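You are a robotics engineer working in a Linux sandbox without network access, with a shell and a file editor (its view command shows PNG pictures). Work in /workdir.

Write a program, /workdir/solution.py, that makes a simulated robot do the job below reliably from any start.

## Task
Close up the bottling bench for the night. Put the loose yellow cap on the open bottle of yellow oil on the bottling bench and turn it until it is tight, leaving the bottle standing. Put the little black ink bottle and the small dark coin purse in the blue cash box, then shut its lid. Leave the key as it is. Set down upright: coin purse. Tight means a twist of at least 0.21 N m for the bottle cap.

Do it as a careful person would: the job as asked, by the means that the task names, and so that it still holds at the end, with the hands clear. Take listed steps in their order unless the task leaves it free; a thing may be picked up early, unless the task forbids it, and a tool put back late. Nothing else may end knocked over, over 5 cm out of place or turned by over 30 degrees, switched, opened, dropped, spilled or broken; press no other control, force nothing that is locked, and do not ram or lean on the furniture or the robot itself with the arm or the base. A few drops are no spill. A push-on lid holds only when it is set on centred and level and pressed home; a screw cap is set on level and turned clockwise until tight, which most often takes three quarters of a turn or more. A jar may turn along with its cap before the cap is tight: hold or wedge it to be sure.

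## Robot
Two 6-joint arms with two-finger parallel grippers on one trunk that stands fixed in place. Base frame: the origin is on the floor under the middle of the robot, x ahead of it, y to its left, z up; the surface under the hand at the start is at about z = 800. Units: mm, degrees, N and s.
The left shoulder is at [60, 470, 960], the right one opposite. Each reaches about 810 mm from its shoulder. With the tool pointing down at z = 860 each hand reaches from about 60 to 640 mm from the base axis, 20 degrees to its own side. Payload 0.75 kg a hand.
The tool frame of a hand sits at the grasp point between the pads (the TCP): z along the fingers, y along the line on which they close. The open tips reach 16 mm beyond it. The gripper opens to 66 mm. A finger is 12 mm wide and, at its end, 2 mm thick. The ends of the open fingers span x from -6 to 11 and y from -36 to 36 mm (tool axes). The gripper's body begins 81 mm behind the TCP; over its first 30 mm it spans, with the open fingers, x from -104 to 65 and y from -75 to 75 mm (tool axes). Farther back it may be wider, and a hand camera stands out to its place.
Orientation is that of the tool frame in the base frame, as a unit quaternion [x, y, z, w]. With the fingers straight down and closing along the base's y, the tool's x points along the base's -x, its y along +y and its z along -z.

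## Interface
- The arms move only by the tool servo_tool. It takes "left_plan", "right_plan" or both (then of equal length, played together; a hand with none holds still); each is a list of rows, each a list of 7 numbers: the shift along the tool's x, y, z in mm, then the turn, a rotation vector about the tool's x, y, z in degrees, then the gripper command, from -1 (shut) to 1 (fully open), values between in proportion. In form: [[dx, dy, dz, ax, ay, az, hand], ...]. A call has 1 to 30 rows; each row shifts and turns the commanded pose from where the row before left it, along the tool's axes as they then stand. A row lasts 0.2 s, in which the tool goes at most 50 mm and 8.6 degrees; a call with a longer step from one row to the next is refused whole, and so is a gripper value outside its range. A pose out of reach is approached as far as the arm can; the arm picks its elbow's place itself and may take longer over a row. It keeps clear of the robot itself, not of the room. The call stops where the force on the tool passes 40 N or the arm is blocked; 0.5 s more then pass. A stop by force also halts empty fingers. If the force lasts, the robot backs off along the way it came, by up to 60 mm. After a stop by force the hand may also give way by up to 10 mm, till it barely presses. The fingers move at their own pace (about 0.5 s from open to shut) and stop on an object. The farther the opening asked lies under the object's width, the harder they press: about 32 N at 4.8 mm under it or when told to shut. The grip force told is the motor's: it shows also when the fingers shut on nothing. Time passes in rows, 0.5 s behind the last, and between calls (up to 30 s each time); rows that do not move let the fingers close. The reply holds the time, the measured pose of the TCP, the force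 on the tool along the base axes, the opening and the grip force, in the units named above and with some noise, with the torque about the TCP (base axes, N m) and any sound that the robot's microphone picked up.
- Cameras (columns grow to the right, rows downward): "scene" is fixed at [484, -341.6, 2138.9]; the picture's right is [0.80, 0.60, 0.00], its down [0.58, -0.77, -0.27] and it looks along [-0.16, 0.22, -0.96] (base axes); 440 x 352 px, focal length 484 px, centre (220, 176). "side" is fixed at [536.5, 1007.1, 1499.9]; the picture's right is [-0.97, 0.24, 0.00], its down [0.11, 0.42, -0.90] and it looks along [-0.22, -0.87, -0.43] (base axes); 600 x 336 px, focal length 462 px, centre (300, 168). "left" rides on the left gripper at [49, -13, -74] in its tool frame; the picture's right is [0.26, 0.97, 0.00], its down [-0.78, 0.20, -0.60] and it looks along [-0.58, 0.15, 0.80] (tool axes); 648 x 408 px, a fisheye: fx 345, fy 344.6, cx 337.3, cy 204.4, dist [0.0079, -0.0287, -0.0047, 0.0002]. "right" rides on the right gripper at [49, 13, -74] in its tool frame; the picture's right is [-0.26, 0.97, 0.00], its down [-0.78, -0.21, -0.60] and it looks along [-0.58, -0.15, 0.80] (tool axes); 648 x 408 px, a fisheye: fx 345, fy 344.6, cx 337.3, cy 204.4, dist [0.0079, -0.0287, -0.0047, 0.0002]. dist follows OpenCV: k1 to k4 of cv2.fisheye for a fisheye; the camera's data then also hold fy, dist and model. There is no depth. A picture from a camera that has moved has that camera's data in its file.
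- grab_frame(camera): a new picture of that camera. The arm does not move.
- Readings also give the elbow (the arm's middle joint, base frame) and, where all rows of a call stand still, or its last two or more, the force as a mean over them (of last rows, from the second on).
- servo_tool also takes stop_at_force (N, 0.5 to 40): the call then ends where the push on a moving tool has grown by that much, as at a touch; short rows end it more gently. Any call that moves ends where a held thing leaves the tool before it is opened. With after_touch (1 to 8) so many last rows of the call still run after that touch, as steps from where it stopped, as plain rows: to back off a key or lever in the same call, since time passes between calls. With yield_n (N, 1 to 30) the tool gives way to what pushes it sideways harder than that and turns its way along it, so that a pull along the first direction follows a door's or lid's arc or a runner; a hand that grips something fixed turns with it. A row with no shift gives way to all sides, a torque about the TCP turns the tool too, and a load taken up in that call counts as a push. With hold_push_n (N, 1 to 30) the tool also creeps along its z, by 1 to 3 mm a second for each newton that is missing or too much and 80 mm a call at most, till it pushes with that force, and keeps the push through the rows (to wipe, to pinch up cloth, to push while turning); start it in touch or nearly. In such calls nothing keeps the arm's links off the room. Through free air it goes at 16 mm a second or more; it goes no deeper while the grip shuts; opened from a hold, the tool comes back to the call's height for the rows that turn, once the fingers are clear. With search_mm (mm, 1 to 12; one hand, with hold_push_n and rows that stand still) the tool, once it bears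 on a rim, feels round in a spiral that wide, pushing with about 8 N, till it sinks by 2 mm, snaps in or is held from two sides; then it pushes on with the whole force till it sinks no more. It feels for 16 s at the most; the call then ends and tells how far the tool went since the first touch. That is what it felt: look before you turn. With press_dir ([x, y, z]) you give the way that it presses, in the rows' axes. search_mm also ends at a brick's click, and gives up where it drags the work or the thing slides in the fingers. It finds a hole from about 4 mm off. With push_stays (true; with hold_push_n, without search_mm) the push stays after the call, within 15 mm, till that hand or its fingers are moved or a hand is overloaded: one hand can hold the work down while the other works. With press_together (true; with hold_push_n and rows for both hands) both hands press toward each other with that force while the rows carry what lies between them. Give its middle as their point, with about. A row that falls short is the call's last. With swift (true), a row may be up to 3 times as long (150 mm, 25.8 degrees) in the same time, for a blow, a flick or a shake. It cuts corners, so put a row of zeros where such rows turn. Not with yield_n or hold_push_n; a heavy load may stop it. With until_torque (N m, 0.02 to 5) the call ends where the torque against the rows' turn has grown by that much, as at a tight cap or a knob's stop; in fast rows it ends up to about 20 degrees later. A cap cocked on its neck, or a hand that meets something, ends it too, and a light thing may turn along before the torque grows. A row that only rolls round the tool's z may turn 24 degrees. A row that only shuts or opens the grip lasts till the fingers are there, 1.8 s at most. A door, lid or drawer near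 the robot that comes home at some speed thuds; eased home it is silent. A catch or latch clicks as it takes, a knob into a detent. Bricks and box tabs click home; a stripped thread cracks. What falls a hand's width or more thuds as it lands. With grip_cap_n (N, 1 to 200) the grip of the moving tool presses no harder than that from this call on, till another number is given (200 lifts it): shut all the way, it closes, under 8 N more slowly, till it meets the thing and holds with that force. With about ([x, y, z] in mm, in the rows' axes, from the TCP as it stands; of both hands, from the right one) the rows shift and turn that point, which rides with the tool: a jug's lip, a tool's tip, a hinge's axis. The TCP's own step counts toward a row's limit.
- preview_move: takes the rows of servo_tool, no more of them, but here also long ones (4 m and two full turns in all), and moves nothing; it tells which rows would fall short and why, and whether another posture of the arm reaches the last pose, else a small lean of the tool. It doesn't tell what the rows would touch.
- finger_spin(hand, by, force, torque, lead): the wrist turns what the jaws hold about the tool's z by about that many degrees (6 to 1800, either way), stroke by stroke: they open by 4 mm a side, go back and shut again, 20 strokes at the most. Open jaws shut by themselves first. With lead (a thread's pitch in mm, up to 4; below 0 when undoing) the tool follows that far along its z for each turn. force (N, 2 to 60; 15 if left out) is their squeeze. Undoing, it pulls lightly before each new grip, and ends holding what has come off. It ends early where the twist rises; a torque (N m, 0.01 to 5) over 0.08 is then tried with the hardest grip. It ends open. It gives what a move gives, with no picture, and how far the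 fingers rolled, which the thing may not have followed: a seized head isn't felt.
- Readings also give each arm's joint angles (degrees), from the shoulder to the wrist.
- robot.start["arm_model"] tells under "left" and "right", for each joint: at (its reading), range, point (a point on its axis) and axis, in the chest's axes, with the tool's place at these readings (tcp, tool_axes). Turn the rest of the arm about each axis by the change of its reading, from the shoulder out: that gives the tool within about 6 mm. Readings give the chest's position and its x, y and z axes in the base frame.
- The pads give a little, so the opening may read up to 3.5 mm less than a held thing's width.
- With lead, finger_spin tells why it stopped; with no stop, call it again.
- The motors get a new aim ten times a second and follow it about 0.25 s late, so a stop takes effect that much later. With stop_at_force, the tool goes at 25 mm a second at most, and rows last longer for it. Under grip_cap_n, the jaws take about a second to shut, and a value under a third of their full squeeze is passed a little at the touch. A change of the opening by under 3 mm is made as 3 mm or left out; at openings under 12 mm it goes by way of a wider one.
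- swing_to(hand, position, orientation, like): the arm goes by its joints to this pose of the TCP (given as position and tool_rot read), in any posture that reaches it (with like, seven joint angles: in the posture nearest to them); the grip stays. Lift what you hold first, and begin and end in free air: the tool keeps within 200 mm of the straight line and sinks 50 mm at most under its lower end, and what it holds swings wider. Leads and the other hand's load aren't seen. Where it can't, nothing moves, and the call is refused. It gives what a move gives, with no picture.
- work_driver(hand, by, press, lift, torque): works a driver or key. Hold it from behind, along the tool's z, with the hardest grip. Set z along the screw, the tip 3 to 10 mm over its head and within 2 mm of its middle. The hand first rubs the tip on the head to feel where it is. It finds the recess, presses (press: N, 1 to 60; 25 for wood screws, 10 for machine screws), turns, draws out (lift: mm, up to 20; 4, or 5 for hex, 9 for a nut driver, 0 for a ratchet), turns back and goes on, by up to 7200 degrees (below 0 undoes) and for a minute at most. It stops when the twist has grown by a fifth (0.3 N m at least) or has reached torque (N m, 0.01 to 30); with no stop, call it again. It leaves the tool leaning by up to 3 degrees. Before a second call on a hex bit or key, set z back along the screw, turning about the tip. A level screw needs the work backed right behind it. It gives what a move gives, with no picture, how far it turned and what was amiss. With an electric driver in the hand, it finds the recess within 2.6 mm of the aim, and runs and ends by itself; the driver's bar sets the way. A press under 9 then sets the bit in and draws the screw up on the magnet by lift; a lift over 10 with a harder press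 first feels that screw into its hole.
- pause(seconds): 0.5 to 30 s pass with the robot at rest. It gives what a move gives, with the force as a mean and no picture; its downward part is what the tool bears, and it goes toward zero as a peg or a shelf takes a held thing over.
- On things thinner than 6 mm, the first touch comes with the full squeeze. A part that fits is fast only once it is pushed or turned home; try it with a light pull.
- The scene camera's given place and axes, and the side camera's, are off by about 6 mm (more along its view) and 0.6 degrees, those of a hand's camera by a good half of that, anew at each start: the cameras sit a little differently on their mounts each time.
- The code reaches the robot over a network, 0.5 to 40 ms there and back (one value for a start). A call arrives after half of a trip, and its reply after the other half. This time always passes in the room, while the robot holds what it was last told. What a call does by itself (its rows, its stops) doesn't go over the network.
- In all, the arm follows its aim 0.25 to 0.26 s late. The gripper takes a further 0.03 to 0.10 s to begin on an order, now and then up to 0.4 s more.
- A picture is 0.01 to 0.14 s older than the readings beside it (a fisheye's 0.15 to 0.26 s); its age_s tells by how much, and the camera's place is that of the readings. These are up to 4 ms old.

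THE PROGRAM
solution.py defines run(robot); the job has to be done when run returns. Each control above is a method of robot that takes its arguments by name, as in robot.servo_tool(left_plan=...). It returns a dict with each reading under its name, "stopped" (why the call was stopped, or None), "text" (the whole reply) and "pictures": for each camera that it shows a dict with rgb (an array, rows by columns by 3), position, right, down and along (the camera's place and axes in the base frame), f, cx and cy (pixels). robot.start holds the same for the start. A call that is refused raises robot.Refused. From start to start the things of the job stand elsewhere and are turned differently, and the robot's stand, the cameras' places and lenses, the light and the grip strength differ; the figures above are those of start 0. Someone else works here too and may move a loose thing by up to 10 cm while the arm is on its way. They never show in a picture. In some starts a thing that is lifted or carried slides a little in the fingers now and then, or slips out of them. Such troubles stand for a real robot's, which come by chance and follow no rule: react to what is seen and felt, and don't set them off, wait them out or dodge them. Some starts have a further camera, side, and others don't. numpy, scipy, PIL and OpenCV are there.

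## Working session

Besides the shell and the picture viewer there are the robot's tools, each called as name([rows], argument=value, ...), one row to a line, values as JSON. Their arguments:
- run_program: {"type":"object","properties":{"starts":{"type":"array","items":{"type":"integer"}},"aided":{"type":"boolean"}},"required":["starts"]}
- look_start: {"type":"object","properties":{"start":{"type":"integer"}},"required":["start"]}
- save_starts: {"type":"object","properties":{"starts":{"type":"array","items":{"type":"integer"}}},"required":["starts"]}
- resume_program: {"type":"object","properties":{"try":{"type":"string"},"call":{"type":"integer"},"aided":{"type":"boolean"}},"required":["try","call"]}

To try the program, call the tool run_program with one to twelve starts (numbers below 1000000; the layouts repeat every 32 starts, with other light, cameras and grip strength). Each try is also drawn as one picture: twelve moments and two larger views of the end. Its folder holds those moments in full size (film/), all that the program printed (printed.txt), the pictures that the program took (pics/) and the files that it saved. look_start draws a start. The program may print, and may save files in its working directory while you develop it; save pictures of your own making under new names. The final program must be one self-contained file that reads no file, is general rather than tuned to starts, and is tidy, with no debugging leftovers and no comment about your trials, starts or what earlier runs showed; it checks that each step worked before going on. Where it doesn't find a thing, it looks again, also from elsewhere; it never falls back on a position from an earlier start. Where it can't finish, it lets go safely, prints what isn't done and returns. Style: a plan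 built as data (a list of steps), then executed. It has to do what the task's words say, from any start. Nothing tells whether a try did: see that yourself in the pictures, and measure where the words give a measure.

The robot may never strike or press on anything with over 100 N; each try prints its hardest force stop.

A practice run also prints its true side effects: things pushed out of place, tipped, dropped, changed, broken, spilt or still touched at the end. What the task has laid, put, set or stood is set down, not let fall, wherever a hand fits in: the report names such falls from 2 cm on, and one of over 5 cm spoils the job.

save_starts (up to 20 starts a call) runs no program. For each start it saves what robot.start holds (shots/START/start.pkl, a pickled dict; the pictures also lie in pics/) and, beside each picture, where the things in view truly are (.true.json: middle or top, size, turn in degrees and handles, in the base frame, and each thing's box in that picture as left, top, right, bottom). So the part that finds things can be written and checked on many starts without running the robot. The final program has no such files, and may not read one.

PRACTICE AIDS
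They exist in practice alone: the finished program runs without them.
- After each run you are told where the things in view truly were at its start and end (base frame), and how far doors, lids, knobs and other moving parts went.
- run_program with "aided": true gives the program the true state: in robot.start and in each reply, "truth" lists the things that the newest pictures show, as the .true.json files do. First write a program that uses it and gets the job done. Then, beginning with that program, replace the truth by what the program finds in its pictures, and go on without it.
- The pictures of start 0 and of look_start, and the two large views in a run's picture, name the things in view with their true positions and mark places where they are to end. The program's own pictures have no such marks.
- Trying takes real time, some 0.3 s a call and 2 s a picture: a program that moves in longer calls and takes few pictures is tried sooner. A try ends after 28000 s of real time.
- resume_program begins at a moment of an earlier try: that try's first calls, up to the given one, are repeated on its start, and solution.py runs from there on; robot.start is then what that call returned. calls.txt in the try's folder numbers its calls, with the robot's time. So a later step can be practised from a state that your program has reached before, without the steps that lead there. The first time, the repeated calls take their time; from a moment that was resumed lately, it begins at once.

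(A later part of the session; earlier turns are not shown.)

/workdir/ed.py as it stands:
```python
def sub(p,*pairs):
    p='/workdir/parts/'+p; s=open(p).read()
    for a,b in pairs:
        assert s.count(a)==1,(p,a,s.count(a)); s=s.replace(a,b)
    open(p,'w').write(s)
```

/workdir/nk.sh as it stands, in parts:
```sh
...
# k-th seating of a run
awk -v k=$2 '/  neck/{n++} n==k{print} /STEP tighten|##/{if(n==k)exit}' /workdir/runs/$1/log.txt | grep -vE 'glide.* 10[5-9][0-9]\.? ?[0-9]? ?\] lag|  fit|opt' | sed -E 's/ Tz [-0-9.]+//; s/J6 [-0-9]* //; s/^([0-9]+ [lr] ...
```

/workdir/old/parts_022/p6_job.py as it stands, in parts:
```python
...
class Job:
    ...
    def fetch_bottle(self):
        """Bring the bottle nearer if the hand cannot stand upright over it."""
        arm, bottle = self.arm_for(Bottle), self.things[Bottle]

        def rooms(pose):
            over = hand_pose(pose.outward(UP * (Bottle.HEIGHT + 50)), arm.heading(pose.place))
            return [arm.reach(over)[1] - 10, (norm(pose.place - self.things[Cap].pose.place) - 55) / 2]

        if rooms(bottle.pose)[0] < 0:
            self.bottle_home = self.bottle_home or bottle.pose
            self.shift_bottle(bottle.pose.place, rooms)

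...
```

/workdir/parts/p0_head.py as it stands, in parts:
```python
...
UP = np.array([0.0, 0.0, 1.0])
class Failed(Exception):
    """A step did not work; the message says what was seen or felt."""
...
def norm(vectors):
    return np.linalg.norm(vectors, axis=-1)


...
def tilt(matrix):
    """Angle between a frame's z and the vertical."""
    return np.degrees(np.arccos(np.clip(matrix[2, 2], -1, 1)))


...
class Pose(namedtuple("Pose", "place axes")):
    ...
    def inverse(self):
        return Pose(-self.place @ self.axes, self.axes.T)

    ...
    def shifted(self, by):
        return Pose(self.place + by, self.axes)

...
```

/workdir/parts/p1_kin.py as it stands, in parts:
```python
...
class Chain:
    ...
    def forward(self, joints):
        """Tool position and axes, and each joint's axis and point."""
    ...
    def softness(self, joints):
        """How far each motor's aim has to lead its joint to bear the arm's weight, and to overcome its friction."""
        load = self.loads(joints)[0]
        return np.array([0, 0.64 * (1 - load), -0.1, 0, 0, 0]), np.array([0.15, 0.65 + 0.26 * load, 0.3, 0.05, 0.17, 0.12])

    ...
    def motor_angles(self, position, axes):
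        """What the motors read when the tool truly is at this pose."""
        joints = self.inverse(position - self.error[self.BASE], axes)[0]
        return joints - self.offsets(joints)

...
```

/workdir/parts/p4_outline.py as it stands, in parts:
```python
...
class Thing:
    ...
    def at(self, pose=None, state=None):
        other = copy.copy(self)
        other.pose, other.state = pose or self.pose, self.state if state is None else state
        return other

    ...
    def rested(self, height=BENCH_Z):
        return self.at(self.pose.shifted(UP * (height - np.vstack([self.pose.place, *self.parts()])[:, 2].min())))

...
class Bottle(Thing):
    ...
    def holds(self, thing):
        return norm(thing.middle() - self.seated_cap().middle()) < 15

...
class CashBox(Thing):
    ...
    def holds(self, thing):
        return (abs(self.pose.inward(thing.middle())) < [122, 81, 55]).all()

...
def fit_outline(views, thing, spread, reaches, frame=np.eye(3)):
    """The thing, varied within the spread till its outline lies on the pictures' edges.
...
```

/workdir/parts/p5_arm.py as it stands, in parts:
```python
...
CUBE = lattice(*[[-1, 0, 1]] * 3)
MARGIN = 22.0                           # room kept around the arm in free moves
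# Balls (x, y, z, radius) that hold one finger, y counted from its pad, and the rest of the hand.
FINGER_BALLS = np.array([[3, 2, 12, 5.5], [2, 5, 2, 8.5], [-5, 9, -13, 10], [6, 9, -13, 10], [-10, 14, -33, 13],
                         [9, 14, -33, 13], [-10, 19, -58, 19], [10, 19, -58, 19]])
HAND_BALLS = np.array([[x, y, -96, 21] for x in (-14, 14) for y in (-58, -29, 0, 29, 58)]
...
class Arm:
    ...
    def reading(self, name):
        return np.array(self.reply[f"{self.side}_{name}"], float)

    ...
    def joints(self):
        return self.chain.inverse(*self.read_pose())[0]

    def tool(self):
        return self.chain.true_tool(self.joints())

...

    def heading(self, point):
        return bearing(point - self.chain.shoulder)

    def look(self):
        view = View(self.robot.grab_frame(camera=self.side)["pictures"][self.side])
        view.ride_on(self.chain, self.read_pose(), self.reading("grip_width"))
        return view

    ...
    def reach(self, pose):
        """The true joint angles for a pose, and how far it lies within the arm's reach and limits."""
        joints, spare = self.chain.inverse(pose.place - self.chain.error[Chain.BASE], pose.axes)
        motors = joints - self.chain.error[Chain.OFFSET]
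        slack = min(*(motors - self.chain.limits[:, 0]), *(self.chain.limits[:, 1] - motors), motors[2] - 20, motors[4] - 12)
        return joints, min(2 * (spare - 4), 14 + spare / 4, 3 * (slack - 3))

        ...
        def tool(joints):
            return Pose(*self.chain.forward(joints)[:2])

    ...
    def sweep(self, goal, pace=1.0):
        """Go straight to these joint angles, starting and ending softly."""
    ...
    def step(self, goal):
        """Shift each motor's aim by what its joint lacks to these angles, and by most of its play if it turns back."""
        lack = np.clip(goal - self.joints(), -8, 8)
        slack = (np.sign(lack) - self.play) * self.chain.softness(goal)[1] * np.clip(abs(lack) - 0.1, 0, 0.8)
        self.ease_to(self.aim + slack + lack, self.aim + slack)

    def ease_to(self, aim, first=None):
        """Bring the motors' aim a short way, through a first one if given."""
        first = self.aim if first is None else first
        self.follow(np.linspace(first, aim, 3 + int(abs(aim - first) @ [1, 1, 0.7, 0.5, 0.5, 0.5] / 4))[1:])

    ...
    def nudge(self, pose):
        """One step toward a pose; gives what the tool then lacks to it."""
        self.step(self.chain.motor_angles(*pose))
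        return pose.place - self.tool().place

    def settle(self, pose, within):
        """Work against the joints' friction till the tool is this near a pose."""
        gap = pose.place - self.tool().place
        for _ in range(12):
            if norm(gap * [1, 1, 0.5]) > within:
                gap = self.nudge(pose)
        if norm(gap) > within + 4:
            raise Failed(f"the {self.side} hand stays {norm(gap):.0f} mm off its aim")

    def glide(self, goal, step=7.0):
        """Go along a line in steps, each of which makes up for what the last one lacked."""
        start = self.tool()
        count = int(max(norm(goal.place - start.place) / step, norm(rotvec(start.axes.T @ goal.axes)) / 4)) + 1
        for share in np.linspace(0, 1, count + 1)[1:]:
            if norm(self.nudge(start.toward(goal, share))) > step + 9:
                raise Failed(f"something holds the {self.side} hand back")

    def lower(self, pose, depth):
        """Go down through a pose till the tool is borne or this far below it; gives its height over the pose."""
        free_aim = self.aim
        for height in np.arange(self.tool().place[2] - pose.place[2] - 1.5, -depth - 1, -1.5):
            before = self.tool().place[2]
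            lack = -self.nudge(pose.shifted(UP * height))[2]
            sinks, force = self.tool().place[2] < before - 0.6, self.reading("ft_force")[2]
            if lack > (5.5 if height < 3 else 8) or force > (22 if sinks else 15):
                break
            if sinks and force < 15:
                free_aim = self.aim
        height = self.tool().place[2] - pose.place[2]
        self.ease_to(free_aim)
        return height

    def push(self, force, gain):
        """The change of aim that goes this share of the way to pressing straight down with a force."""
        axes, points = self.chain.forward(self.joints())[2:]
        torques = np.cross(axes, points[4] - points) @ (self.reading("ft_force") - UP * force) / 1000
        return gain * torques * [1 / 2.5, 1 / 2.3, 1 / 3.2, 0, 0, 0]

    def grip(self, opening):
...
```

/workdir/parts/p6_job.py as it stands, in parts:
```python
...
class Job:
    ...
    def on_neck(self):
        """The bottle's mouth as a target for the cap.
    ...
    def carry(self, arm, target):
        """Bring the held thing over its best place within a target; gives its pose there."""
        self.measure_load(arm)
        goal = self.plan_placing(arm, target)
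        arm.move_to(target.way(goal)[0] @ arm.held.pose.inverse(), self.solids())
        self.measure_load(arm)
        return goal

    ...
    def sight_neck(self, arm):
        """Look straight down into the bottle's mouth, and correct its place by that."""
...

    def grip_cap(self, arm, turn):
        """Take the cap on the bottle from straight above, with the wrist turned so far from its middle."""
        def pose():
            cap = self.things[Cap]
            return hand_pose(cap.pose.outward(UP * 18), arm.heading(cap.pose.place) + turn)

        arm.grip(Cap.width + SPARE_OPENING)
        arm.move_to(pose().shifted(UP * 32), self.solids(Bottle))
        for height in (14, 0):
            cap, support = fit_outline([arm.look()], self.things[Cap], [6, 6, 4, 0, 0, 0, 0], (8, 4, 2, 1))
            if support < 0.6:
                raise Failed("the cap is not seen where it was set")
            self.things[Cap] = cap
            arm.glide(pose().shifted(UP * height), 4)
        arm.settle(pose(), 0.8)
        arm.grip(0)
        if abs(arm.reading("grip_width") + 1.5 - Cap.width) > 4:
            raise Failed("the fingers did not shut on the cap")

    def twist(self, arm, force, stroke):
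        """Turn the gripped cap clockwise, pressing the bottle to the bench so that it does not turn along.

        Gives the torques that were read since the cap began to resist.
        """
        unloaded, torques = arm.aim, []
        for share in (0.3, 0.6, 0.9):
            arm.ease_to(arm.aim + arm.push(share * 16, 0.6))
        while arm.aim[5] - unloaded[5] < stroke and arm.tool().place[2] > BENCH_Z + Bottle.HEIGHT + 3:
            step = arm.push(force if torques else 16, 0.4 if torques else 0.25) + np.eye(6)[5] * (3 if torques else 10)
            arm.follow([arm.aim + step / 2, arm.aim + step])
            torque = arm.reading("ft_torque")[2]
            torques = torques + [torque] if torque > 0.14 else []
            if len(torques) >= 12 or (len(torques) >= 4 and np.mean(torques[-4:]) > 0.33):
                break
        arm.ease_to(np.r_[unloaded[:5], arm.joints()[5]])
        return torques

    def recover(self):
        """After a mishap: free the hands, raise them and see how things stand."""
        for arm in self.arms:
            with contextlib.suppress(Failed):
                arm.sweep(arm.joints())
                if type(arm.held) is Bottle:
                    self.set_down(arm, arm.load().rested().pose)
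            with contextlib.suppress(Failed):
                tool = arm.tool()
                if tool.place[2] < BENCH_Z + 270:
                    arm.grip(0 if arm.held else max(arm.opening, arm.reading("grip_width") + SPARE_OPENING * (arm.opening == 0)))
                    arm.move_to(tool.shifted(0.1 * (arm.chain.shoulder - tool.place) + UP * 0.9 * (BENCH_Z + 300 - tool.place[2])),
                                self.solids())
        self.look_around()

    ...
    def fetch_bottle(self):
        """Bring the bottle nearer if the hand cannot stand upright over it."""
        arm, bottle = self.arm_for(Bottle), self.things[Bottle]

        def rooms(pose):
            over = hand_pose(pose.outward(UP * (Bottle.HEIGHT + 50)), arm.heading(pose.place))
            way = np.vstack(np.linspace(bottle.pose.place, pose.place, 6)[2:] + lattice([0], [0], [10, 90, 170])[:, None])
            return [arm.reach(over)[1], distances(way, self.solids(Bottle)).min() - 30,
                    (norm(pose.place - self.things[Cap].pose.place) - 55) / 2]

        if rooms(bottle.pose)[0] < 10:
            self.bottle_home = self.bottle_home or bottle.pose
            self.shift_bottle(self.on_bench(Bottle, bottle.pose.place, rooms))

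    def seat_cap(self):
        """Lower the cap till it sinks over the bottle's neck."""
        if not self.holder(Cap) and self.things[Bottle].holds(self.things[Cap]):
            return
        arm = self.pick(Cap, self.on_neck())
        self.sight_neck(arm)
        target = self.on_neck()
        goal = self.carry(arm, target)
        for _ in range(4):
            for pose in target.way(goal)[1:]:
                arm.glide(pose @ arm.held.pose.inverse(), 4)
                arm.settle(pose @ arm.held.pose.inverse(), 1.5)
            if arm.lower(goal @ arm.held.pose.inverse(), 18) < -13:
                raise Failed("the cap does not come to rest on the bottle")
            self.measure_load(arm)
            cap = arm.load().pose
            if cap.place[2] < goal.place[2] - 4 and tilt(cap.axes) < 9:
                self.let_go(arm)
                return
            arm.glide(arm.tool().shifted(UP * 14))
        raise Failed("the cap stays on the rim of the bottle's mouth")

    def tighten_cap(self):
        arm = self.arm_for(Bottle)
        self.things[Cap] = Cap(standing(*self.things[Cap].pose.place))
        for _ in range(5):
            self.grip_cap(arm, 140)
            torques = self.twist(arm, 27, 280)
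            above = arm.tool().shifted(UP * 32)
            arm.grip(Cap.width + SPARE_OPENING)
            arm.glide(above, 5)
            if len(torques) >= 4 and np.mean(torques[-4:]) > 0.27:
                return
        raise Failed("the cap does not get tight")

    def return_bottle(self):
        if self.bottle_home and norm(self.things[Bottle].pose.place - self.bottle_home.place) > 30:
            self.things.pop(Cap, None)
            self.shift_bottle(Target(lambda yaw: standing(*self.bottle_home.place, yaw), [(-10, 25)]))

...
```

```bash
cd /workdir && awk 'NR>=370' runs/025_start61/log.txt | grep -E 'held|search|refine|opt|##|neck|grip ' | grep -vE 'confirm/refine|cash|ink|purse|capped' | sed -E 's/ Tz [-0-9.]+//; s/J6 [-0-9]* //; s/^([0-9]+ [lr]) [a-z_]+\//\1 /; s/  +/ /g; s/\[ /[/g' | cut -c1-140 | head -42; sed -n 175,360p parts/p4_outline.py
```

```text
 held [7.18 0.53 -5.33] [14.71 -0.06 -55.38]
364 r grip [505.8 -266.1 1017.6] lag [-1 -1 -3] F [-9 -4 -6] w 45.4 oil[506 -264 912 -37 0] cap[728 -321 817 -96 99]
375 r grip [505.2 -265.9 1061.9] lag [-2 -2 3] F [-14 -6 -6] w 45.4 
## Trying to tighten the cap: the cap is not seen where it was set.
381 r grip [507.8 -259.1 1068.6] lag [0 1 -3] F [-16 -8 -11] w 45.4 
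386 r grip [246.8 -500.4 1161.2] lag [-1 0 1] F [9 0 8] w 65.9 
404 l grip [252.8 504.5 1157.6] lag [0 2 -1] F [-5 -3 -8] w 65.9 
 refine oil bottle [506.99 -266.52 800. ] 149.96 0.45
 refine bottle cap [501.15 -265.21 1017.2 ] 0.0 0.01
 refine bottle cap [502.76 -262.4 1015. ] 0.0 0.01
 search bottle cap [636.84 -507.19 800. ] 0 0 0.0 0.77
 opt take the bottle cap [150.36 -2.65 0. 8.5 149.81] [36. 24. 23. 21.]
422 r grip [249.1 -500.1 1162.2] lag [2 0 2] F [9 1 8] w 45.0 
 refine bottle cap [636.76 -507.61 800. ] 0.0 0.72
 refine bottle cap [636.79 -506.91 800. ] 0.0 0.59
446 r grip [634.8 -501.5 816.1] lag [6 -4 16] F [-19 -1 8] w 32.6 cap[637 -499 810 -60 173]
## Trying to tighten the cap: something holds the right hand back.
451 r grip [629.3 -498.2 819.8] lag [-2 1 -8] F [-16 0 -3] w 32.5 
456 r grip [248.9 -500.2 1160.5] lag [1 0 0] F [8 -3 8] w 32.3 
474 l grip [251.2 502.4 1157.2] lag [-1 2 0] F [-2 -2 0] w 65.9 
 refine oil bottle [507.24 -265.53 800. ] 150.46 0.47
 opt look into the bottle [-98.95] [22.]
493 r settle [491.9 -290.3 1089.5] lag [2 4 -7] F [17 6 8] w 32.3 cap[489 -282 1082 55 170]
494 r settle [491.4 -290.8 1091.9] lag [4 5 -11] F [22 6 8] w 32.3 cap[489 -283 1084 56 170]
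 neck 91 [508.84 -267.03 1020. ] d [1.6 -1.5 0. ] 3.62 cam [-0.83 1.88 143.55]
 held [2.86 -1.18 7.28] [7.14 -0.02 -56.85]
 opt put the bottle cap down [121.88] [38. 26.]
 held [3.05 -1.07 8.06] [6.75 -0.27 -56.9 ]
## Trying to tighten the cap: stopped in row 3 (right hand): the force on the tool passed its limit at 40 N (the readings are from after the
529 r grip [513.4 -271.7 1042.2] lag [0 0 -4] F [-9 -3 -7] w 14.1 oil[507 -264 912 -37 0]
536 r grip [247.5 -501.5 1160.3] lag [0 -1 0] F [9 -1 9] w 65.8 
554 l grip [257. 504.6 1156.5] lag [3 2 -3] F [-8 -3 -10] w 65.9 
 refine oil bottle [508.41 -267.71 800. ] 148.21 0.51
 refine bottle cap [625.96 -511.4 800. ] 0.0 0.02
 refine bottle cap [503.31 -261.5 1015. ] 0.0 0.02
 search bottle cap [420.69 -297.43 800. ] 0 0 0.0 0.19
 search bottle cap [420.6 -297.43 814.5 ] 0 180 0.0 0.18
 search bottle cap [422.77 -295.57 815.6 ] -71 90 0.0 0.72
 opt take the bottle cap [-130.94 -20.03 0. 8.5 91.71] [63. 59. 21. 18.]
572 r grip [248.8 -502.2 1161.6] lag [2 -2 1] F [8 -2 9] w 44.6 
 refine bottle cap [422.6 -295.63 815.6 ] 0.0 0.82
 refine bottle cap [422.1 -295.36 815.6 ] 0.0 0.84

        lock_and_key, top = block([-18, -113, 20], [18, -70, 44]), block([-125, -171, 24], [125, 0, 29])
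        hook, handle = block([-8, -168, -21], [8, -152, 24]), block([-50, -110, 29], [50, -60, 38])
        return walls(-84, 84, 55) + [lock_and_key] + posed(walls(-171, 0, 29) + [top, hook, handle], self.hinge())


# ---------------------------------------------------------------- finding things

def colour_mask(view, colour):
    red, blue, bright = view.red, view.blue, view.bright
    if colour == "yellow":
        return (blue < -0.4) & (red > 0.01) & (bright > -1.1)
    if colour == "oil":
        return (blue + 3 * red < -0.17) & (blue < -0.08) & (abs(red) < 0.13) & (bright > -0.9)
    if colour == "blue":
        return (view.cold > 0.12) & (blue > 0.35)
    return (bright < -0.72) & (blue - red < 0.5) & (red > -0.2)


def edge_image(view, colour):
    """An image whose values rise from a thing of this colour to what surrounds it."""
    red, green, blue = np.moveaxis(view.rgb, 2, 0)
    if colour == "yellow":
        return 60 * np.clip(view.blue - 3 * view.red, -1.1, 0.1)
    if colour == "oil":
        return 180 * np.clip(view.blue + 3 * view.red, -0.6, 0.05)
    if colour == "blue":
        return 1.2 * red - blue
    return np.maximum(green, 2 * blue - red)


def trace_outline(view, parts):
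    """Evenly spread spots on the visible outline of convex parts: two corner indices and a share each."""
    points, polygons = np.vstack(parts), [view.polygon(part) for part in parts]
    spacing = max(2.0, sum(cv2.arcLength(polygon, True) for polygon in polygons) / 160)
    spots, offset = [], 0
    for part, own in zip(parts, polygons):
        first = view.hull(part) + offset
        second, offset = np.roll(first, -1), offset + len(part)
        ends = np.r_[0, np.cumsum(norm(view.project(points[second]) - view.project(points[first])) + 1e-6)]
        where = np.interp(np.arange(spacing / 2, ends[-1], spacing), ends, np.arange(len(ends)))
        first, second, share = first[np.int32(where)], second[np.int32(where)], where % 1
        pixels = view.project(points[first] + (points[second] - points[first]) * share[:, None])
        spots += [spot for *spot, pixel in zip(first, second, share, pixels)
                  if all(cv2.pointPolygonTest(other, tuple(pixel), True) < -2 for other in polygons if other is not own)]
    return [np.array(each) for each in zip(*spots)]


def fit_outline(views, thing, spread, reaches, frame=np.eye(3)):
    """The thing, varied within the spread till its outline lies on the pictures' edges.

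    Edges are sought within each reach in turn. Also gives the share of the visible outline that found a sharp edge.
    """
    basis = np.eye(7)[np.flatnonzero(spread)]
    values, support = np.zeros(len(basis)), 0.0
    images = [edge_image(view, thing.colour) for view in views]
    for reach in reaches:
        parts, sightings, credits = thing.varied(values @ basis, frame).parts(), [], []
        points = np.vstack(parts)
        for view, image in zip(views, images):
            outline = trace_outline(view, parts)
            if not outline:
                continue
            first, second, share = outline
            tangents = points[second] - points[first]
            pixels, normals = edge_normals(view, points[first] + tangents * share[:, None], tangents)
            span = np.clip(round(reach * view.focal[0] / norm(points.mean(0) - view.place)), 2, 30)
            offsets, rises = find_edges(image, pixels, normals, span)
            found = pixels + normals * offsets[:, None]
            visible = view.is_free(pixels) & view.is_free(found - 2 * normals) & view.is_free(found + 2 * normals)
            sharpness = np.clip((rises - 3) / 12, 0, 1)
            weights = visible * sharpness * 2 / max(span, 3)
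            sightings.append((view, first, second, share[:, None], found, normals * weights[:, None]))
            credits.append(np.where(visible, np.minimum(1.5 * sharpness, 1), np.nan))
        if not sightings:
            break

        def misfit(guess):
            moved = np.vstack(thing.varied(guess @ basis, frame).parts())
            return np.concatenate([((view.project(moved[a] + (moved[b] - moved[a]) * share) - found) * normals).sum(1)
                                   for view, a, b, share, found, normals in sightings])

        values = robust_fit(misfit, values, basis @ spread, 1.2)[0]
        credits = np.concatenate(credits) * (abs(misfit(values)) < 1)
        support = np.nansum(credits) / max(np.isfinite(credits).sum(), 10)
    return thing.varied(values @ basis, frame), support


def views_of(thing, views, others):
    """The pictures that show some of a thing, less what other things hide of it."""
    points, shown = np.vstack(thing.parts()), []
    for view in views:
        if view.is_free(view.project(points)).any():
            rays = np.linspace(points[::9], view.place, 60, endpoint=False)[1:].reshape(-1, 3)
            view = view.without([part for other in others if distances(rays, other.solids()).min() < 3
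                                 for part in other.parts()])
            shown += [view] if view.is_free(view.project(points)).mean() > 0.15 else []
    return shown


def likeness(views, thing):
    """Up to 1, by how far a thing is seen whole and its colour fills its outline and ends there."""
    contrasts, shares = [0.0], [0.15]
    for view in views:
        inside, coloured = view.silhouette(thing.parts()), colour_mask(view, thing.colour)
        margin = int(np.clip(np.sqrt(inside.sum()) / 4, 2, 12))
        around = cv2.dilate(inside, np.ones((2 * margin + 1,) * 2, np.uint8)) - inside
        filled, spilled = ((coloured * area * view.free).sum() / ((area * view.free).sum() + 3) for area in (inside, around))
        contrasts.append(filled - spilled)
        shares.append(view.is_free(view.project(np.vstack(thing.parts()))).mean())
    return np.average(contrasts, weights=shares) * max(shares)


def colour_spots(views, thing, near, radius, count):
    """Places within a radius where the pictures agree on a patch of a thing's colour and size."""
    size = np.sqrt(np.prod(np.ptp(np.vstack(thing.parts()), axis=0)[:2]))
    xs, ys = (np.arange(middle - radius, middle + radius, size / 8) for middle in near[:2])
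    grid = lattice(xs[(xs > 210) & (xs < 780)], ys, [thing.middle()[2]]).reshape(-1, len(ys), 3)
    votes, voters = 0.0, 1.0
    for view in views:
        seen = view.sample(np.dstack([colour_mask(view, thing.colour) * view.free, view.free]), grid)
        inner, outer = blur(seen, 2.2), blur(seen, 9)
        votes = votes + np.maximum(inner[..., 0] - inner[..., 1] * outer[..., 0] / (outer[..., 1] + 0.01), 0)
        voters = voters + inner[..., 1]
    votes = votes / voters ** 0.7
    peaks = (votes == cv2.dilate(votes, np.ones((9, 9), np.uint8))) & (votes > 0.05)
    return grid[peaks][np.argsort(-votes[peaks])[:count]]


def best_fill(views, thing, spot):
    """The place near a spot, and the turn, at which most of a thing shows its colour."""
    middle, size = thing.middle(), np.ptp(np.vstack(thing.parts()), axis=0)[:2].max()
    points = np.vstack([thing.core(0.5), thing.core(0.9)])
    period = 360 if thing.lies() else thing.period
    places = spot + lattice(*[np.linspace(-0.4, 0.4, 11) * size] * 2, [0])
    yaws = np.arange(0, max(period, 1), 10)
    trials = np.vstack([places[:, None] + (points - middle) @ rot(UP * yaw).T for yaw in yaws])
    fill = sum(view.sample(blur(np.float32(colour_mask(view, thing.colour) - 0.7) * view.free, 2), trials).sum(1)
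               for view in views)
    turn, place = divmod(fill.argmax(), len(places))
    return thing.at(thing.pose.turned(UP * yaws[turn], middle).shifted(places[place] - middle))


def refine(views, thing, others, reach):
    """Fit a resting thing to the pictures; also gives a score, near 1 if it is there and None if it is out of sight.

    The score allows for the box's blue tinting what stands in it, and for glare and shadow spoiling the colours.
    """
    views = views_of(thing, views, others)
    if not views:
        return thing, None
    turns, changes = thing.period or thing.lies(), type(thing).state and len(views) > 1
    spread = [reach, reach, 0, 0, 0, 10 * bool(turns), 10 * bool(changes)]
    thing, support = fit_outline(views, thing, spread, np.geomspace(reach, 2, 4))
    tinted = any(other.colour == "blue" and other.holds(thing) for other in others)
    return thing, support * max(likeness(views, thing) * (2 if tinted else 1), 0.15)


def search(views, thing, others, near, radius):
    """The best match for a resting thing within a radius, and its score."""
    size = np.ptp(np.vstack(thing.parts()), axis=0)[:2].max()
    spots = colour_spots(views, thing, near, radius, 2 if size > 100 else 16)
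    found = [refine(views, best_fill(views, thing, spot), others, 5 + size / 10) for spot in spots]
    taken = [solid for other in others for solid in other.solids()]
    found = [(each, score) for each, score in found if score and not (taken and distances(each.core(0.7), taken).min() < 0)]
    return max(found + [(thing, 0.0)], key=lambda match: match[1])


def find_neck(view, guess):
    """The middle of a bottle's mouth seen from above: the point about which the picture is most ringed."""
    image = np.dstack([2 * view.blue, view.bright])
    spokes = rings(*[(radius, 0) for radius in np.arange(8, 17, 0.3)], count=72).reshape(-1, 72, 3)

    def ringed(centre):
        steps = np.tanh(np.diff(view.sample(image, centre + spokes), axis=0) / 0.04)
        return ((steps * view.sample(view.free, centre + spokes)[1:, :, None]).mean(1) ** 2).sum()

    for step in (0.7, 0.1):
        guess = max(guess + lattice(*[np.arange(-9, 10) * step] * 2, [0]), key=ringed)
    return guess, ringed(guess)
```

```bash
cd /workdir && grep -E 'fit [0-9]+ confirm/refine bottle cap' runs/025_start61/log.txt | cut -c1-100; cat sf.py
```

```text
  fit 25 confirm/refine bottle cap [ 422.  -253.4  800. ] d [ 0.2 -0.1  0. ] yaw 0 tilt 0.0 state 0.
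  fit 26 confirm/refine bottle cap [ 421.4 -252.7  800. ] d [-0.4  0.5  0. ] yaw 0 tilt 0.0 state 0.
  fit 72 confirm/refine bottle cap [ 636.8 -507.6  800. ] d [-0.1 -0.4  0. ] yaw 0 tilt 0.0 state 0.
  fit 73 confirm/refine bottle cap [ 636.8 -506.9  800. ] d [-0.   0.3  0. ] yaw 0 tilt 0.0 state 0.
  fit 111 confirm/refine bottle cap [ 422.6 -295.6  815.6] d [-0.2 -0.1  0. ] yaw -70 tilt 90.0 stat
  fit 112 confirm/refine bottle cap [ 422.1 -295.4  815.6] d [-0.6  0.1  0. ] yaw -70 tilt 90.0 stat
from dev import *
# sf.py size scale cols run:n,n ...
size,scale,cols=int(sys.argv[1]),float(sys.argv[2]),int(sys.argv[3]); ims=[]; lab=[]
for a in sys.argv[4:]:
    r,ns=a.split(':'); D=data(r)
    for n in map(int,ns.split(',')):
        P=[p for f in D['fits'] if f[0]==n for p in f[2]]; ims.append(crop(D['view'](n),P,size if P else 0,scale)); lab.append(f'{r[4:]}:{n}')
mont(ims,cols,'v/a.png',lab)
```

```bash
cd /workdir && python3 sf.py 170 1.6 3 025_start61:25,72,111,26,73,112
```

```text
(no output)
```

View /workdir/v/a.png

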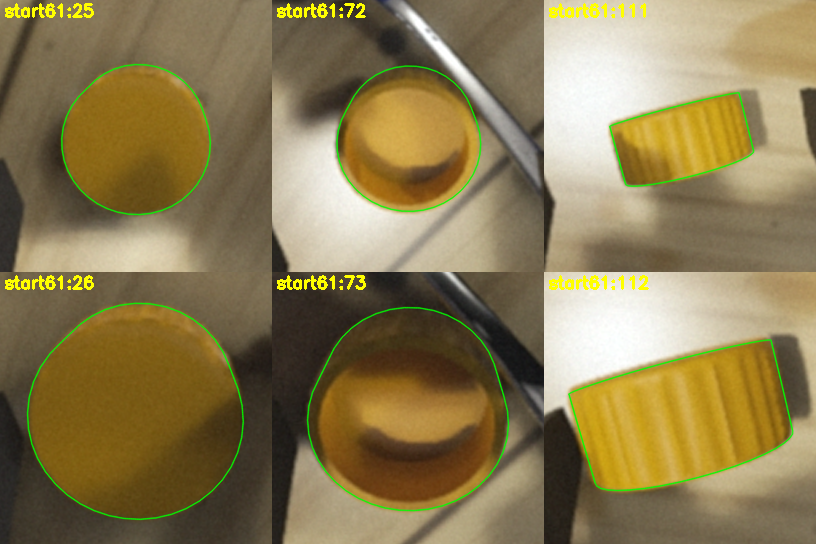

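```bash
cd /workdir && cat > e1.py <<'EOF'
from ed import sub
sub('p5_arm.py',
('''MARGIN = 22.0                           # room kept around the arm in free moves
''','''MARGIN = 22.0                           # room kept around the arm in free moves
TOUCH = 4.0                             # force beyond friction from which the tool counts as borne
STIFFNESS = np.array([2500, 2300, 3200, np.inf, np.inf, np.inf])    # of the joints that press, in N mm a degree
'''),
('''    def heading(self, point):''','''    def levers(self):
        """For each joint, its torque per force on the tool."""
        axes, points = self.chain.forward(self.joints())[2:]
        return np.cross(axes, points[4] - points)

    def borne(self):
        """The upward force on the tool beyond friction, reckoned at the shoulder, where friction shows least."""
        lever, friction = self.levers()[1], (self.chain.softness(self.joints())[1] * STIFFNESS)[1]
        return lever @ self.reading("ft_force") / lever[2] - friction / abs(lever[2])

    def heading(self, point):'''),
('''        """One step toward a pose; gives what the tool then lacks to it."""
        self.step(self.chain.motor_angles(*pose))
''','''        """One step toward a pose, but not down against what bears the tool; gives what the tool then lacks."""
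        rise = max(self.tool().place[2] - pose.place[2], 0) if self.borne() > TOUCH else 0
        self.step(self.chain.motor_angles(*pose.shifted(UP * rise)))
'''),
('''        """Work against the joints' friction till the tool is this near a pose."""
        gap = pose.place - self.tool().place
        for _ in range(12):
            if norm(gap * [1, 1, 0.5]) > within:
                gap = self.nudge(pose)
        if norm(gap) > within + 4:
            raise Failed(f"the {self.side} hand stays {norm(gap):.0f} mm off its aim")
''','''        """Work against the joints' friction till the tool is this near a pose, or just clear of what bears it there."""
        goal = pose
        for _ in range(12):
            if self.borne() > TOUCH:
                self.relax()
                goal = pose.shifted(UP * max(self.tool().place[2] + 1 - pose.place[2], 0))
            if norm((goal.place - self.tool().place) * [1, 1, 0.5]) > within:
                self.nudge(goal)
        gap = norm(pose.place - self.tool().place)
        if gap > within + 4.5:
            raise Failed(f"the {self.side} hand stays {gap:.0f} mm off its aim")
'''),
('''        free_aim = self.aim
        for height in np.arange(self.tool().place[2] - pose.place[2] - 1.5, -depth - 1, -1.5):
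            before = self.tool().place[2]
            lack = -self.nudge(pose.shifted(UP * height))[2]
            sinks, force = self.tool().place[2] < before - 0.6, self.reading("ft_force")[2]
            if lack > (5.5 if height < 3 else 8) or force > (22 if sinks else 15):
                break
            if sinks and force < 15:
                free_aim = self.aim
        height = self.tool().place[2] - pose.place[2]
        self.ease_to(free_aim)
        return height
''','''        for height in np.arange(self.tool().place[2] - pose.place[2] - 1.5, -depth - 1, -1.5):
            if -self.nudge(pose.shifted(UP * height))[2] > 8 or self.borne() > TOUCH:
                break
        self.relax()
        return self.tool().place[2] - pose.place[2]

    def relax(self):
        """Stay in place, pressing on nothing."""
        self.ease_to(self.joints() + self.chain.softness(self.joints())[0])
        self.play[:] = 0
'''),
('''        axes, points = self.chain.forward(self.joints())[2:]
        torques = np.cross(axes, points[4] - points) @ (self.reading("ft_force") - UP * force) / 1000
        return gain * torques * [1 / 2.5, 1 / 2.3, 1 / 3.2, 0, 0, 0]
''','''        return gain * self.levers() @ (self.reading("ft_force") - UP * force) / STIFFNESS
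'''))
sub('p6_job.py',
('''    def grip_cap(self, arm, turn):''','''    def sight_cap(self, arm):
        """Look at the cap on the bottle from close above, and correct the places of both by that."""
        cap, support = fit_outline([arm.look()], self.things[Cap], [6, 6, 4, 0, 0, 0, 0], (8, 4, 2, 1))
        if support < 0.6:
            raise Failed("the cap is not seen where it was set")
        bottle = self.things[Bottle]
        self.things[Cap], self.things[Bottle] = cap, bottle.at(bottle.pose.shifted(cap.pose.place - bottle.pose.place)).rested()

    def grip_cap(self, arm, turn):'''),
('''            cap, support = fit_outline([arm.look()], self.things[Cap], [6, 6, 4, 0, 0, 0, 0], (8, 4, 2, 1))
            if support < 0.6:
                raise Failed("the cap is not seen where it was set")
            self.things[Cap] = cap
            arm.glide''','''            self.sight_cap(arm)
            arm.glide'''),
('''        unloaded, torques = arm.aim, []
''','''        end, torques = arm.aim[5] + stroke, []
'''),
('arm.aim[5] - unloaded[5] < stroke','arm.aim[5] < end'),
('''        arm.ease_to(np.r_[unloaded[:5], arm.joints()[5]])
''','''        arm.relax()
'''),
('arm.sweep(arm.joints())','arm.relax()'),
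('''            return [arm.reach(over)[1], distances''','''            return [arm.chain.inverse(*over)[1] - 14, distances'''),
('if rooms(bottle.pose)[0] < 10:','if rooms(bottle.pose)[0] < 0:'),
('''        self.sight_neck(arm)
        target = self.on_neck()
        goal = self.carry(arm, target)
        for _ in range(4):
''','''        for _ in range(3):
            self.sight_neck(arm)
            target = self.on_neck()
            goal = self.carry(arm, target)
'''),
('''            if cap.place[2] < goal.place[2] - 4 and tilt(cap.axes) < 9:''','''            if cap.place[2] < goal.place[2] - 4 and norm((cap.place - goal.place)[:2]) < 8 and tilt(cap.axes) < 9:'''),
('''            arm.glide(arm.tool().shifted(UP * 14))
''','''            arm.glide(arm.tool().shifted(UP * 25), 4)
'''),
('''            if len(torques) >= 4 and np.mean(torques[-4:]) > 0.27:''','''            self.sight_cap(arm)
            if len(torques) >= 4 and np.mean(torques[-4:]) > 0.27:'''),
('''            self.things.pop(Cap, None)
''','''            if Cap in self.things and self.things[Bottle].holds(self.things[Cap]):
                del self.things[Cap]
'''))
EOF
python3 e1.py && ./mk.sh && tail -3 mk.sh
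```

```text
#!/bin/sh
cd /workdir; cat parts/p[0-9]_*.py "$@" parts/dbg.py > solution.py; python3 -c "import ast;ast.parse(open('solution.py').read())"
```

run_program(starts=[71,70,94,93], aided=true)

```text
start 71: the program ran to its end; ended at 1114 s after 753 calls; force stops 2, the hardest at 40 N; side effects: none; picture: runs/026_start71/film.png
truly, at the start (base frame, mm): oil bottle middle [499.0, -218.0, 912.0], turned 98.0 degrees; coin purse middle [367.0, 262.0, 832.0], turned -45.0 degrees; cash box top [412.0, -23.0, 804.0], turned 78.0 degrees; ink bottle middle [500.0, 230.0, 824.0], turned -90.0 degrees; cash box lid middle [327.0, -5.0, 945.0], turned to 76.0 degrees (shut 0.0, open 105.0); cash box middle [412.0, -23.0, 829.0], turned 78.0 degrees; lid middle [500.0, 230.0, 845.0], turned -90.0 degrees; cash box key middle [500.0, -37.0, 830.0], turned to 90.0 degrees (shut 0.0, open 90.0); bottle cap middle [420.0, -300.0, 807.0], turned -90.0 degrees
truly, at the end (base frame, mm): oil bottle middle [500.0, -218.0, 912.0], turned 71.0 degrees; coin purse middle [408.0, 19.0, 836.0], turned 62.0 degrees; cash box top [412.0, -23.0, 804.0], turned 78.0 degrees; ink bottle middle [470.0, -1.0, 828.0], turned -120.0 degrees; cash box lid middle [413.0, -23.0, 877.0], turned to -0.0 degrees (shut 0.0, open 105.0); bottle cap middle [500.0, -218.0, 1020.0], turned 131.0 degrees; bottle cap middle [640.0, 420.0, 1020.0], turned 30.0 degrees
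truly, parts that move: cash box lid turns from 0 (shut) to 105 (open) degrees: 76 at the start, -0 to 105 on the way, -0 at the end; cash box key turns from 0 (shut) to 90 (open) degrees: 90 at the start, 90 to 90 on the way, 90 at the end; ink pad lid turns from 0 (shut) to 150 (open) degrees: -0 at the start, -0 to -0 on the way, -0 at the end; kitchen scale tare button slides from 0 (shut) to 2 (open) mm: -0 at the start, -0 to -0 on the way, -0 at the end; clear key slides from 0 (shut) to 2 (open) mm: -0 at the start, -0 to -0 on the way, -0 at the end; 1 key slides from 0 (shut) to 2 (open) mm: -0 at the start, -0 to -0 on the way, -0 at the end; 4 key slides from 0 (shut) to 2 (open) mm: -0 at the start, -0 to -0 on the way, -0 at the end; 0 key slides from 0 (shut) to 2 (open) mm: -0 at the start, -0 to -0 on the way, -0 at the end
Trying to tighten the cap: stopped in row 2 (right hand): the force on the tool passed its limit at 40 N (the readings are from after the stop); the commanded pose is now the measured one.
Trying to tighten the cap: stopped in row 3 (right hand): the force on the tool passed its limit at 40 N (the readings are from after the stop); the commanded pose is now the measured one.
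Trying to stow the ink: the ink bottle is not seen where it should be.
The bench is closed up.

start 70: the program ran to its end; ended at 831 s after 479 calls; force stops 0; side effects: none; picture: runs/026_start70/film.png
truly, at the start (base frame, mm): oil bottle middle [389.0, -364.0, 912.0], turned 81.0 degrees; coin purse middle [373.0, 120.0, 832.0], turned 7.0 degrees; cash box top [444.0, -43.0, 804.0], turned -91.0 degrees; ink bottle middle [550.0, 180.0, 824.0], turned -90.0 degrees; cash box lid middle [531.0, -44.0, 945.0], turned to 76.0 degrees (shut 0.0, open 105.0); cash box key middle [355.0, -46.0, 830.0], turned to 90.0 degrees (shut 0.0, open 90.0); bottle cap middle [470.0, -350.0, 807.0], turned -90.0 degrees; bottle cap middle [690.0, 370.0, 1020.0], turned 30.0 degrees; cash box middle [445.0, -43.0, 829.0], turned -91.0 degrees
truly, at the end (base frame, mm): oil bottle middle [388.0, -363.0, 912.0], turned 69.0 degrees; coin purse middle [419.0, 22.0, 836.0], turned 154.0 degrees; cash box top [445.0, -43.0, 804.0], turned -91.0 degrees; ink bottle middle [439.0, -38.0, 828.0], turned 5.0 degrees; cash box lid middle [443.0, -43.0, 877.0], turned to -0.0 degrees (shut 0.0, open 105.0); bottle cap middle [388.0, -363.0, 1020.0], turned 137.0 degrees
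truly, parts that move: cash box lid turns from 0 (shut) to 105 (open) degrees: 76 at the start, -0 to 76 on the way, -0 at the end; cash box key turns from 0 (shut) to 90 (open) degrees: 90 at the start, 90 to 90 on the way, 90 at the end; plus key slides from 0 (shut) to 2 (open) mm: -0 at the start, -0 to -0 on the way, -0 at the end; minus key slides from 0 (shut) to 2 (open) mm: -0 at the start, -0 to -0 on the way, -0 at the end; ink pad lid turns from 0 (shut) to 150 (open) degrees: -0 at the start, -0 to -0 on the way, -0 at the end; equals key slides from 0 (shut) to 2 (open) mm: -0 at the start, -0 to -0 on the way, -0 at the end; times key slides from 0 (shut) to 2 (open) mm: -0 at the start, -0 to -0 on the way, -0 at the end; clear key slides from 0 (shut) to 2 (open) mm: -0 at the start, -0 to -0 on the way, -0 at the end
Trying to stow the purse: the coin purse is not seen where it should be.
Trying to stow the purse: the coin purse is not seen where it should be.
The bench is closed up.

start 94: the program ran to its end; ended at 806 s after 504 calls; force stops 0; side effects: none; picture: runs/026_start94/film.png
truly, at the start (base frame, mm): oil bottle middle [411.0, -251.0, 912.0], turned 9.0 degrees; coin purse middle [299.0, 93.0, 832.0], turned 175.0 degrees; cash box top [369.0, -91.0, 804.0], turned -12.0 degrees; ink bottle middle [450.0, 180.0, 824.0], turned -90.0 degrees; cash box lid middle [386.0, -6.0, 945.0], turned to 76.0 degrees (shut 0.0, open 105.0); bottle cap middle [590.0, 370.0, 1020.0], turned 30.0 degrees; cash box key middle [355.0, -179.0, 830.0], turned to 90.0 degrees (shut 0.0, open 90.0); bottle cap middle [370.0, -350.0, 807.0], turned -90.0 degrees; cash box middle [369.0, -91.0, 829.0], turned -12.0 degrees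; empty bottle middle [590.0, 370.0, 912.0], turned 30.0 degrees; measuring jug middle [600.0, 580.0, 872.0], turned -70.0 degrees
truly, at the end (base frame, mm): oil bottle middle [406.0, -254.0, 912.0], turned -16.0 degrees; coin purse middle [313.0, -61.0, 836.0], turned 146.0 degrees; cash box top [369.0, -90.0, 804.0], turned -12.0 degrees; ink bottle middle [393.0, -93.0, 828.0], turned -22.0 degrees; cash box lid middle [368.0, -92.0, 877.0], turned to -0.0 degrees (shut 0.0, open 105.0); bottle cap middle [406.0, -254.0, 1020.0], turned 115.0 degrees; bottle cap middle [590.0, 370.0, 1020.0], turned 30.0 degrees; empty bottle middle [590.0, 370.0, 912.0], turned 30.0 degrees
truly, parts that move: cash box lid turns from 0 (shut) to 105 (open) degrees: 76 at the start, -0 to 105 on the way, -0 at the end; cash box key turns from 0 (shut) to 90 (open) degrees: 90 at the start, 90 to 90 on the way, 90 at the end; plus key slides from 0 (shut) to 2 (open) mm: -0 at the start, -0 to -0 on the way, -0 at the end; minus key slides from 0 (shut) to 2 (open) mm: -0 at the start, -0 to -0 on the way, -0 at the end; equals key slides from 0 (shut) to 2 (open) mm: -0 at the start, -0 to -0 on the way, -0 at the end; ink pad lid turns from 0 (shut) to 150 (open) degrees: -0 at the start, -0 to -0 on the way, -0 at the end; times key slides from 0 (shut) to 2 (open) mm: -0 at the start, -0 to -0 on the way, -0 at the end; 0 key slides from 0 (shut) to 2 (open) mm: -0 at the start, -0 to -0 on the way, -0 at the end
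The bench is closed up.

start 93: the program ran to its end; ended at 923 s after 618 calls; force stops 1, the hardest at 40 N; side effects: none; picture: runs/026_start93/film.png
truly, at the start (base frame, mm): oil bottle middle [551.0, -181.0, 912.0], turned -28.0 degrees; coin purse middle [337.0, 252.0, 832.0], turned 141.0 degrees; cash box top [446.0, 14.0, 804.0], turned -98.0 degrees; ink bottle middle [500.0, 280.0, 824.0], turned -90.0 degrees; cash box lid middle [532.0, 1.0, 945.0], turned to 76.0 degrees (shut 0.0, open 105.0); cash box key middle [358.0, 23.0, 830.0], turned to 90.0 degrees (shut 0.0, open 90.0); cash box middle [446.0, 14.0, 829.0], turned -98.0 degrees; lid middle [500.0, 280.0, 845.0], turned -90.0 degrees; left bay door middle [410.0, -1002.0, 910.0], turned to 168.0 degrees (shut 0.0, open 172.0)
truly, at the end (base frame, mm): oil bottle middle [553.0, -183.0, 912.0], turned -39.0 degrees; coin purse middle [429.0, 78.0, 836.0], turned -21.0 degrees; cash box top [448.0, 14.0, 804.0], turned -98.0 degrees; ink bottle middle [428.0, -26.0, 828.0], turned 168.0 degrees; cash box lid middle [446.0, 14.0, 877.0], turned to -0.0 degrees (shut 0.0, open 105.0); bottle cap middle [640.0, 470.0, 1020.0], turned 30.0 degrees
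truly, parts that move: cash box lid turns from 0 (shut) to 105 (open) degrees: 76 at the start, -0 to 76 on the way, -0 at the end; cash box key turns from 0 (shut) to 90 (open) degrees: 90 at the start, 90 to 90 on the way, 90 at the end; left bay door turns from 0 (shut) to 172 (open) degrees: 168 at the start, 168 to 168 on the way, 168 at the end; ink pad lid turns from 0 (shut) to 150 (open) degrees: -0 at the start, -0 to -0 on the way, -0 at the end; kitchen scale tare button slides from 0 (shut) to 2 (open) mm: -0 at the start, -0 to -0 on the way, -0 at the end; clear key slides from 0 (shut) to 2 (open) mm: -0 at the start, -0 to -0 on the way, -0 at the end; 0 key slides from 0 (shut) to 2 (open) mm: -0 at the start, -0 to -0 on the way, -0 at the end; 1 key slides from 0 (shut) to 2 (open) mm: -0 at the start, -0 to -0 on the way, -0 at the end
Trying to tighten the cap: stopped in row 3 (right hand): the force on the tool passed its limit at 40 N (the readings are from after the stop); the commanded pose is now the measured one.
The bench is closed up.
```

```bash
cd /workdir; grep -B22 -m1 '^## Trying to tighten' runs/026_start71/log.txt | sed -E 's/^([0-9]+ [lr]) [a-z_]+\//\1 /; s/  +/ /g; s/\[ /[/g' | cut -c1-140; grep -B6 '^## Trying to stow' runs/026_start7[01]/log.txt | sed -E 's/^[^-]*-//; s/ Tz [-0-9.]+//; s/J6 [-0-9]* //; s/  +/ /g; s/\[ /[/g' | cut -c1-150
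```

```text
 fit 35 grip_cap/sight_cap bottle cap [472. -214.7 1013. ] d [0.2 0.1 0.4] yaw 0 tilt 0.0 state 0.0 sup 0.94
235 r glide [471.7 -215. 1042.5] lag [5 -2 -12] J6 -144 F [16 10 5] Tz 0.03 w 45.5 
236 r glide [471.7 -214.2 1041. ] lag [4 -2 -12] J6 -143 F [21 12 8] Tz 0.05 w 45.5 
237 r glide [471.9 -214. 1037.9] lag [4 -1 -12] J6 -143 F [21 12 7] Tz -0.02 w 45.5 
238 r glide [471.6 -214. 1034.2] lag [3 -1 -12] J6 -143 F [16 11 5] Tz -0.03 w 45.5 
239 r glide [471.4 -214.4 1030.6] lag [3 0 -13] J6 -143 F [21 14 6] Tz -0.03 w 45.5 
240 r grip [470.7 -215.4 1030.5] lag [2 -1 -13] J6 -144 F [3 3 0] Tz -0.03 w 29.8 oil[471 -214 912 98 0] cap[471 -214 1021 -132 0]
241 r twist [470.2 -215.2 1030.6] lag [2 -2 -3] J6 -144 F [-9 -7 -1] Tz 0.01 w 29.8 cap[471 -214 1021 -133 1]
242 r twist [469.7 -215.4 1030.5] lag [2 -1 4] J6 -144 F [-3 -2 3] Tz 0.05 w 29.8 oil[470 -214 912 97 0] cap[470 -214 1021 -133 0]
243 r twist [469.5 -216.2 1030.6] lag [2 -2 16] J6 -144 F [-5 -4 10] Tz 0.06 w 29.8 oil[470 -215 912 97 0] cap[470 -215 1021 -133 0]
244 r twist [469.6 -216.3 1030.5] lag [2 -1 18] J6 -134 F [-5 -3 12] Tz 0.1 w 29.8 cap[470 -215 1021 -143 0]
245 r twist [469.7 -216. 1030.3] lag [2 -1 18] J6 -124 F [-2 0 14] Tz 0.09 w 29.8 cap[470 -215 1020 -154 0]
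246 r twist [469.7 -215.9 1030.2] lag [3 -1 19] J6 -114 F [-1 -1 14] Tz 0.1 w 29.6 cap[470 -215 1020 -164 0]
247 r twist [469.2 -216.1 1029.7] lag [2 -1 19] J6 -104 F [6 5 17] Tz 0.08 w 29.6 cap[469 -215 1020 -174 0]
248 r twist [469.6 -216.1 1029.6] lag [2 -1 20] J6 -94 F [-12 -7 8] Tz 0.09 w 29.6 cap[470 -216 1020 176 0]
249 r twist [470.9 -216.8 1029.5] lag [4 -2 21] J6 -84 F [3 1 18] Tz 0.12 w 29.6 oil[471 -216 912 93 0] cap[471 -216 1020 166 0]
250 r twist [471.1 -217.6 1029.3] lag [4 -2 20] J6 -75 F [14 8 25] Tz 0.27 w 29.6 oil[470 -217 912 89 0] cap[470 -217 1020 156 0]
251 r twist [470.4 -218.5 1029.1] lag [3 -3 28] J6 -72 F [-8 -6 16] Tz 0.29 w 29.6 oil[470 -218 912 86 0] cap[470 -218 1020 153 0]
252 r twist [470.5 -218.8 1029.1] lag [3 -2 34] J6 -69 F [-11 -7 21] Tz 0.22 w 29.6 cap[470 -218 1020 150 0]
253 r twist [470.5 -219. 1028.8] lag [4 -2 34] J6 -66 F [-2 -3 26] Tz 0.26 w 29.6 oil[470 -218 912 84 0] cap[470 -218 1020 148 0]
254 r twist [470.6 -219.2 1028.7] lag [4 -1 34] J6 -63 F [11 6 36] Tz 0.32 w 29.6 oil[470 -219 912 83 0] cap[470 -219 1020 145 0]
255 r twist [470.3 -219. 1028.7] lag [0 0 0] J6 -63 F [-9 -4 0] Tz -0.05 w 29.8 stopped in row 2 (right hand): the force on the tool passed 
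## Trying to tighten the cap: stopped in row 2 (right hand): the force on the tool passed its limit at 40 N (the readings are from after the
264 l pick/move_to [431. -36.1 879.4] lag [1 3 -31] F [16 -34 -1] w 40.6 
265 l pick/move_to [428.6 -35.2 881.4] lag [0 2 -30] F [16 -32 -1] w 40.6 
266 l move_to/sweep [365.3 131.4 927.8] lag [2 2 -14] F [10 -15 -1] w 40.6 
267 l move_to/sweep [386.4 122.7 893. ] lag [1 2 -4] F [-14 15 -3] w 40.6 
 fit 34 confirm/refine coin purse [371.8 118.1 800. ] d [1. -0.4 0. ] yaw 7 tilt 0.0 state 0.0 sup 0.61
 refine coin purse [371.77 118.06 800. ] 0.0 0.09
runs/026_start70/log.txt:## Trying to stow the purse: the coin purse is not seen where it should be.
-
STEP stow coin purse 
 opt take the coin purse [-99.75 -1.85 12.8 44.48 -62.32 -25.26 -105.57] [20. 21. 5. 19.]
311 l pick/grip [253.2 500.5 1157.6] lag [6 0 -3] F [11 1 10] w 39.6 
312 l move_to/sweep [387.7 121.7 891.1] lag [1 4 -5] F [-14 15 0] w 39.6 
 fit 52 confirm/refine coin purse [371.5 118.4 800. ] d [0.6 0.2 0. ] yaw 7 tilt 0.0 state 0.0 sup 0.59
 refine coin purse [371.47 118.43 800. ] 0.0 0.09
runs/026_start70/log.txt:## Trying to stow the purse: the coin purse is not seen where it should be.
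-
565 l let_go/glide [472.5 0.7 879.2] lag [3 -3 -28] F [-2 2 -9] w 40.6 
566 l let_go/glide [472.8 0.4 883.4] lag [4 -4 -25] F [23 -28 -1] w 40.6 
567 l let_go/glide [472.2 0.3 886.2] lag [4 -4 -25] F [19 -24 -2] w 40.6 
568 l let_go/glide [471.3 2.1 889.7] lag [3 -3 -21] F [-4 6 -8] w 40.6 
 fit 90 confirm/refine ink bottle [466.6 5.5 804. ] d [1.7 -7.5 0. ] yaw -25 tilt 0.0 state 0.0 sup 0.23
 refine ink bottle [466.56 5.49 804. ] 0.0 0.08
runs/026_start71/log.txt:## Trying to stow the ink: the ink bottle is not seen where it should be.
```

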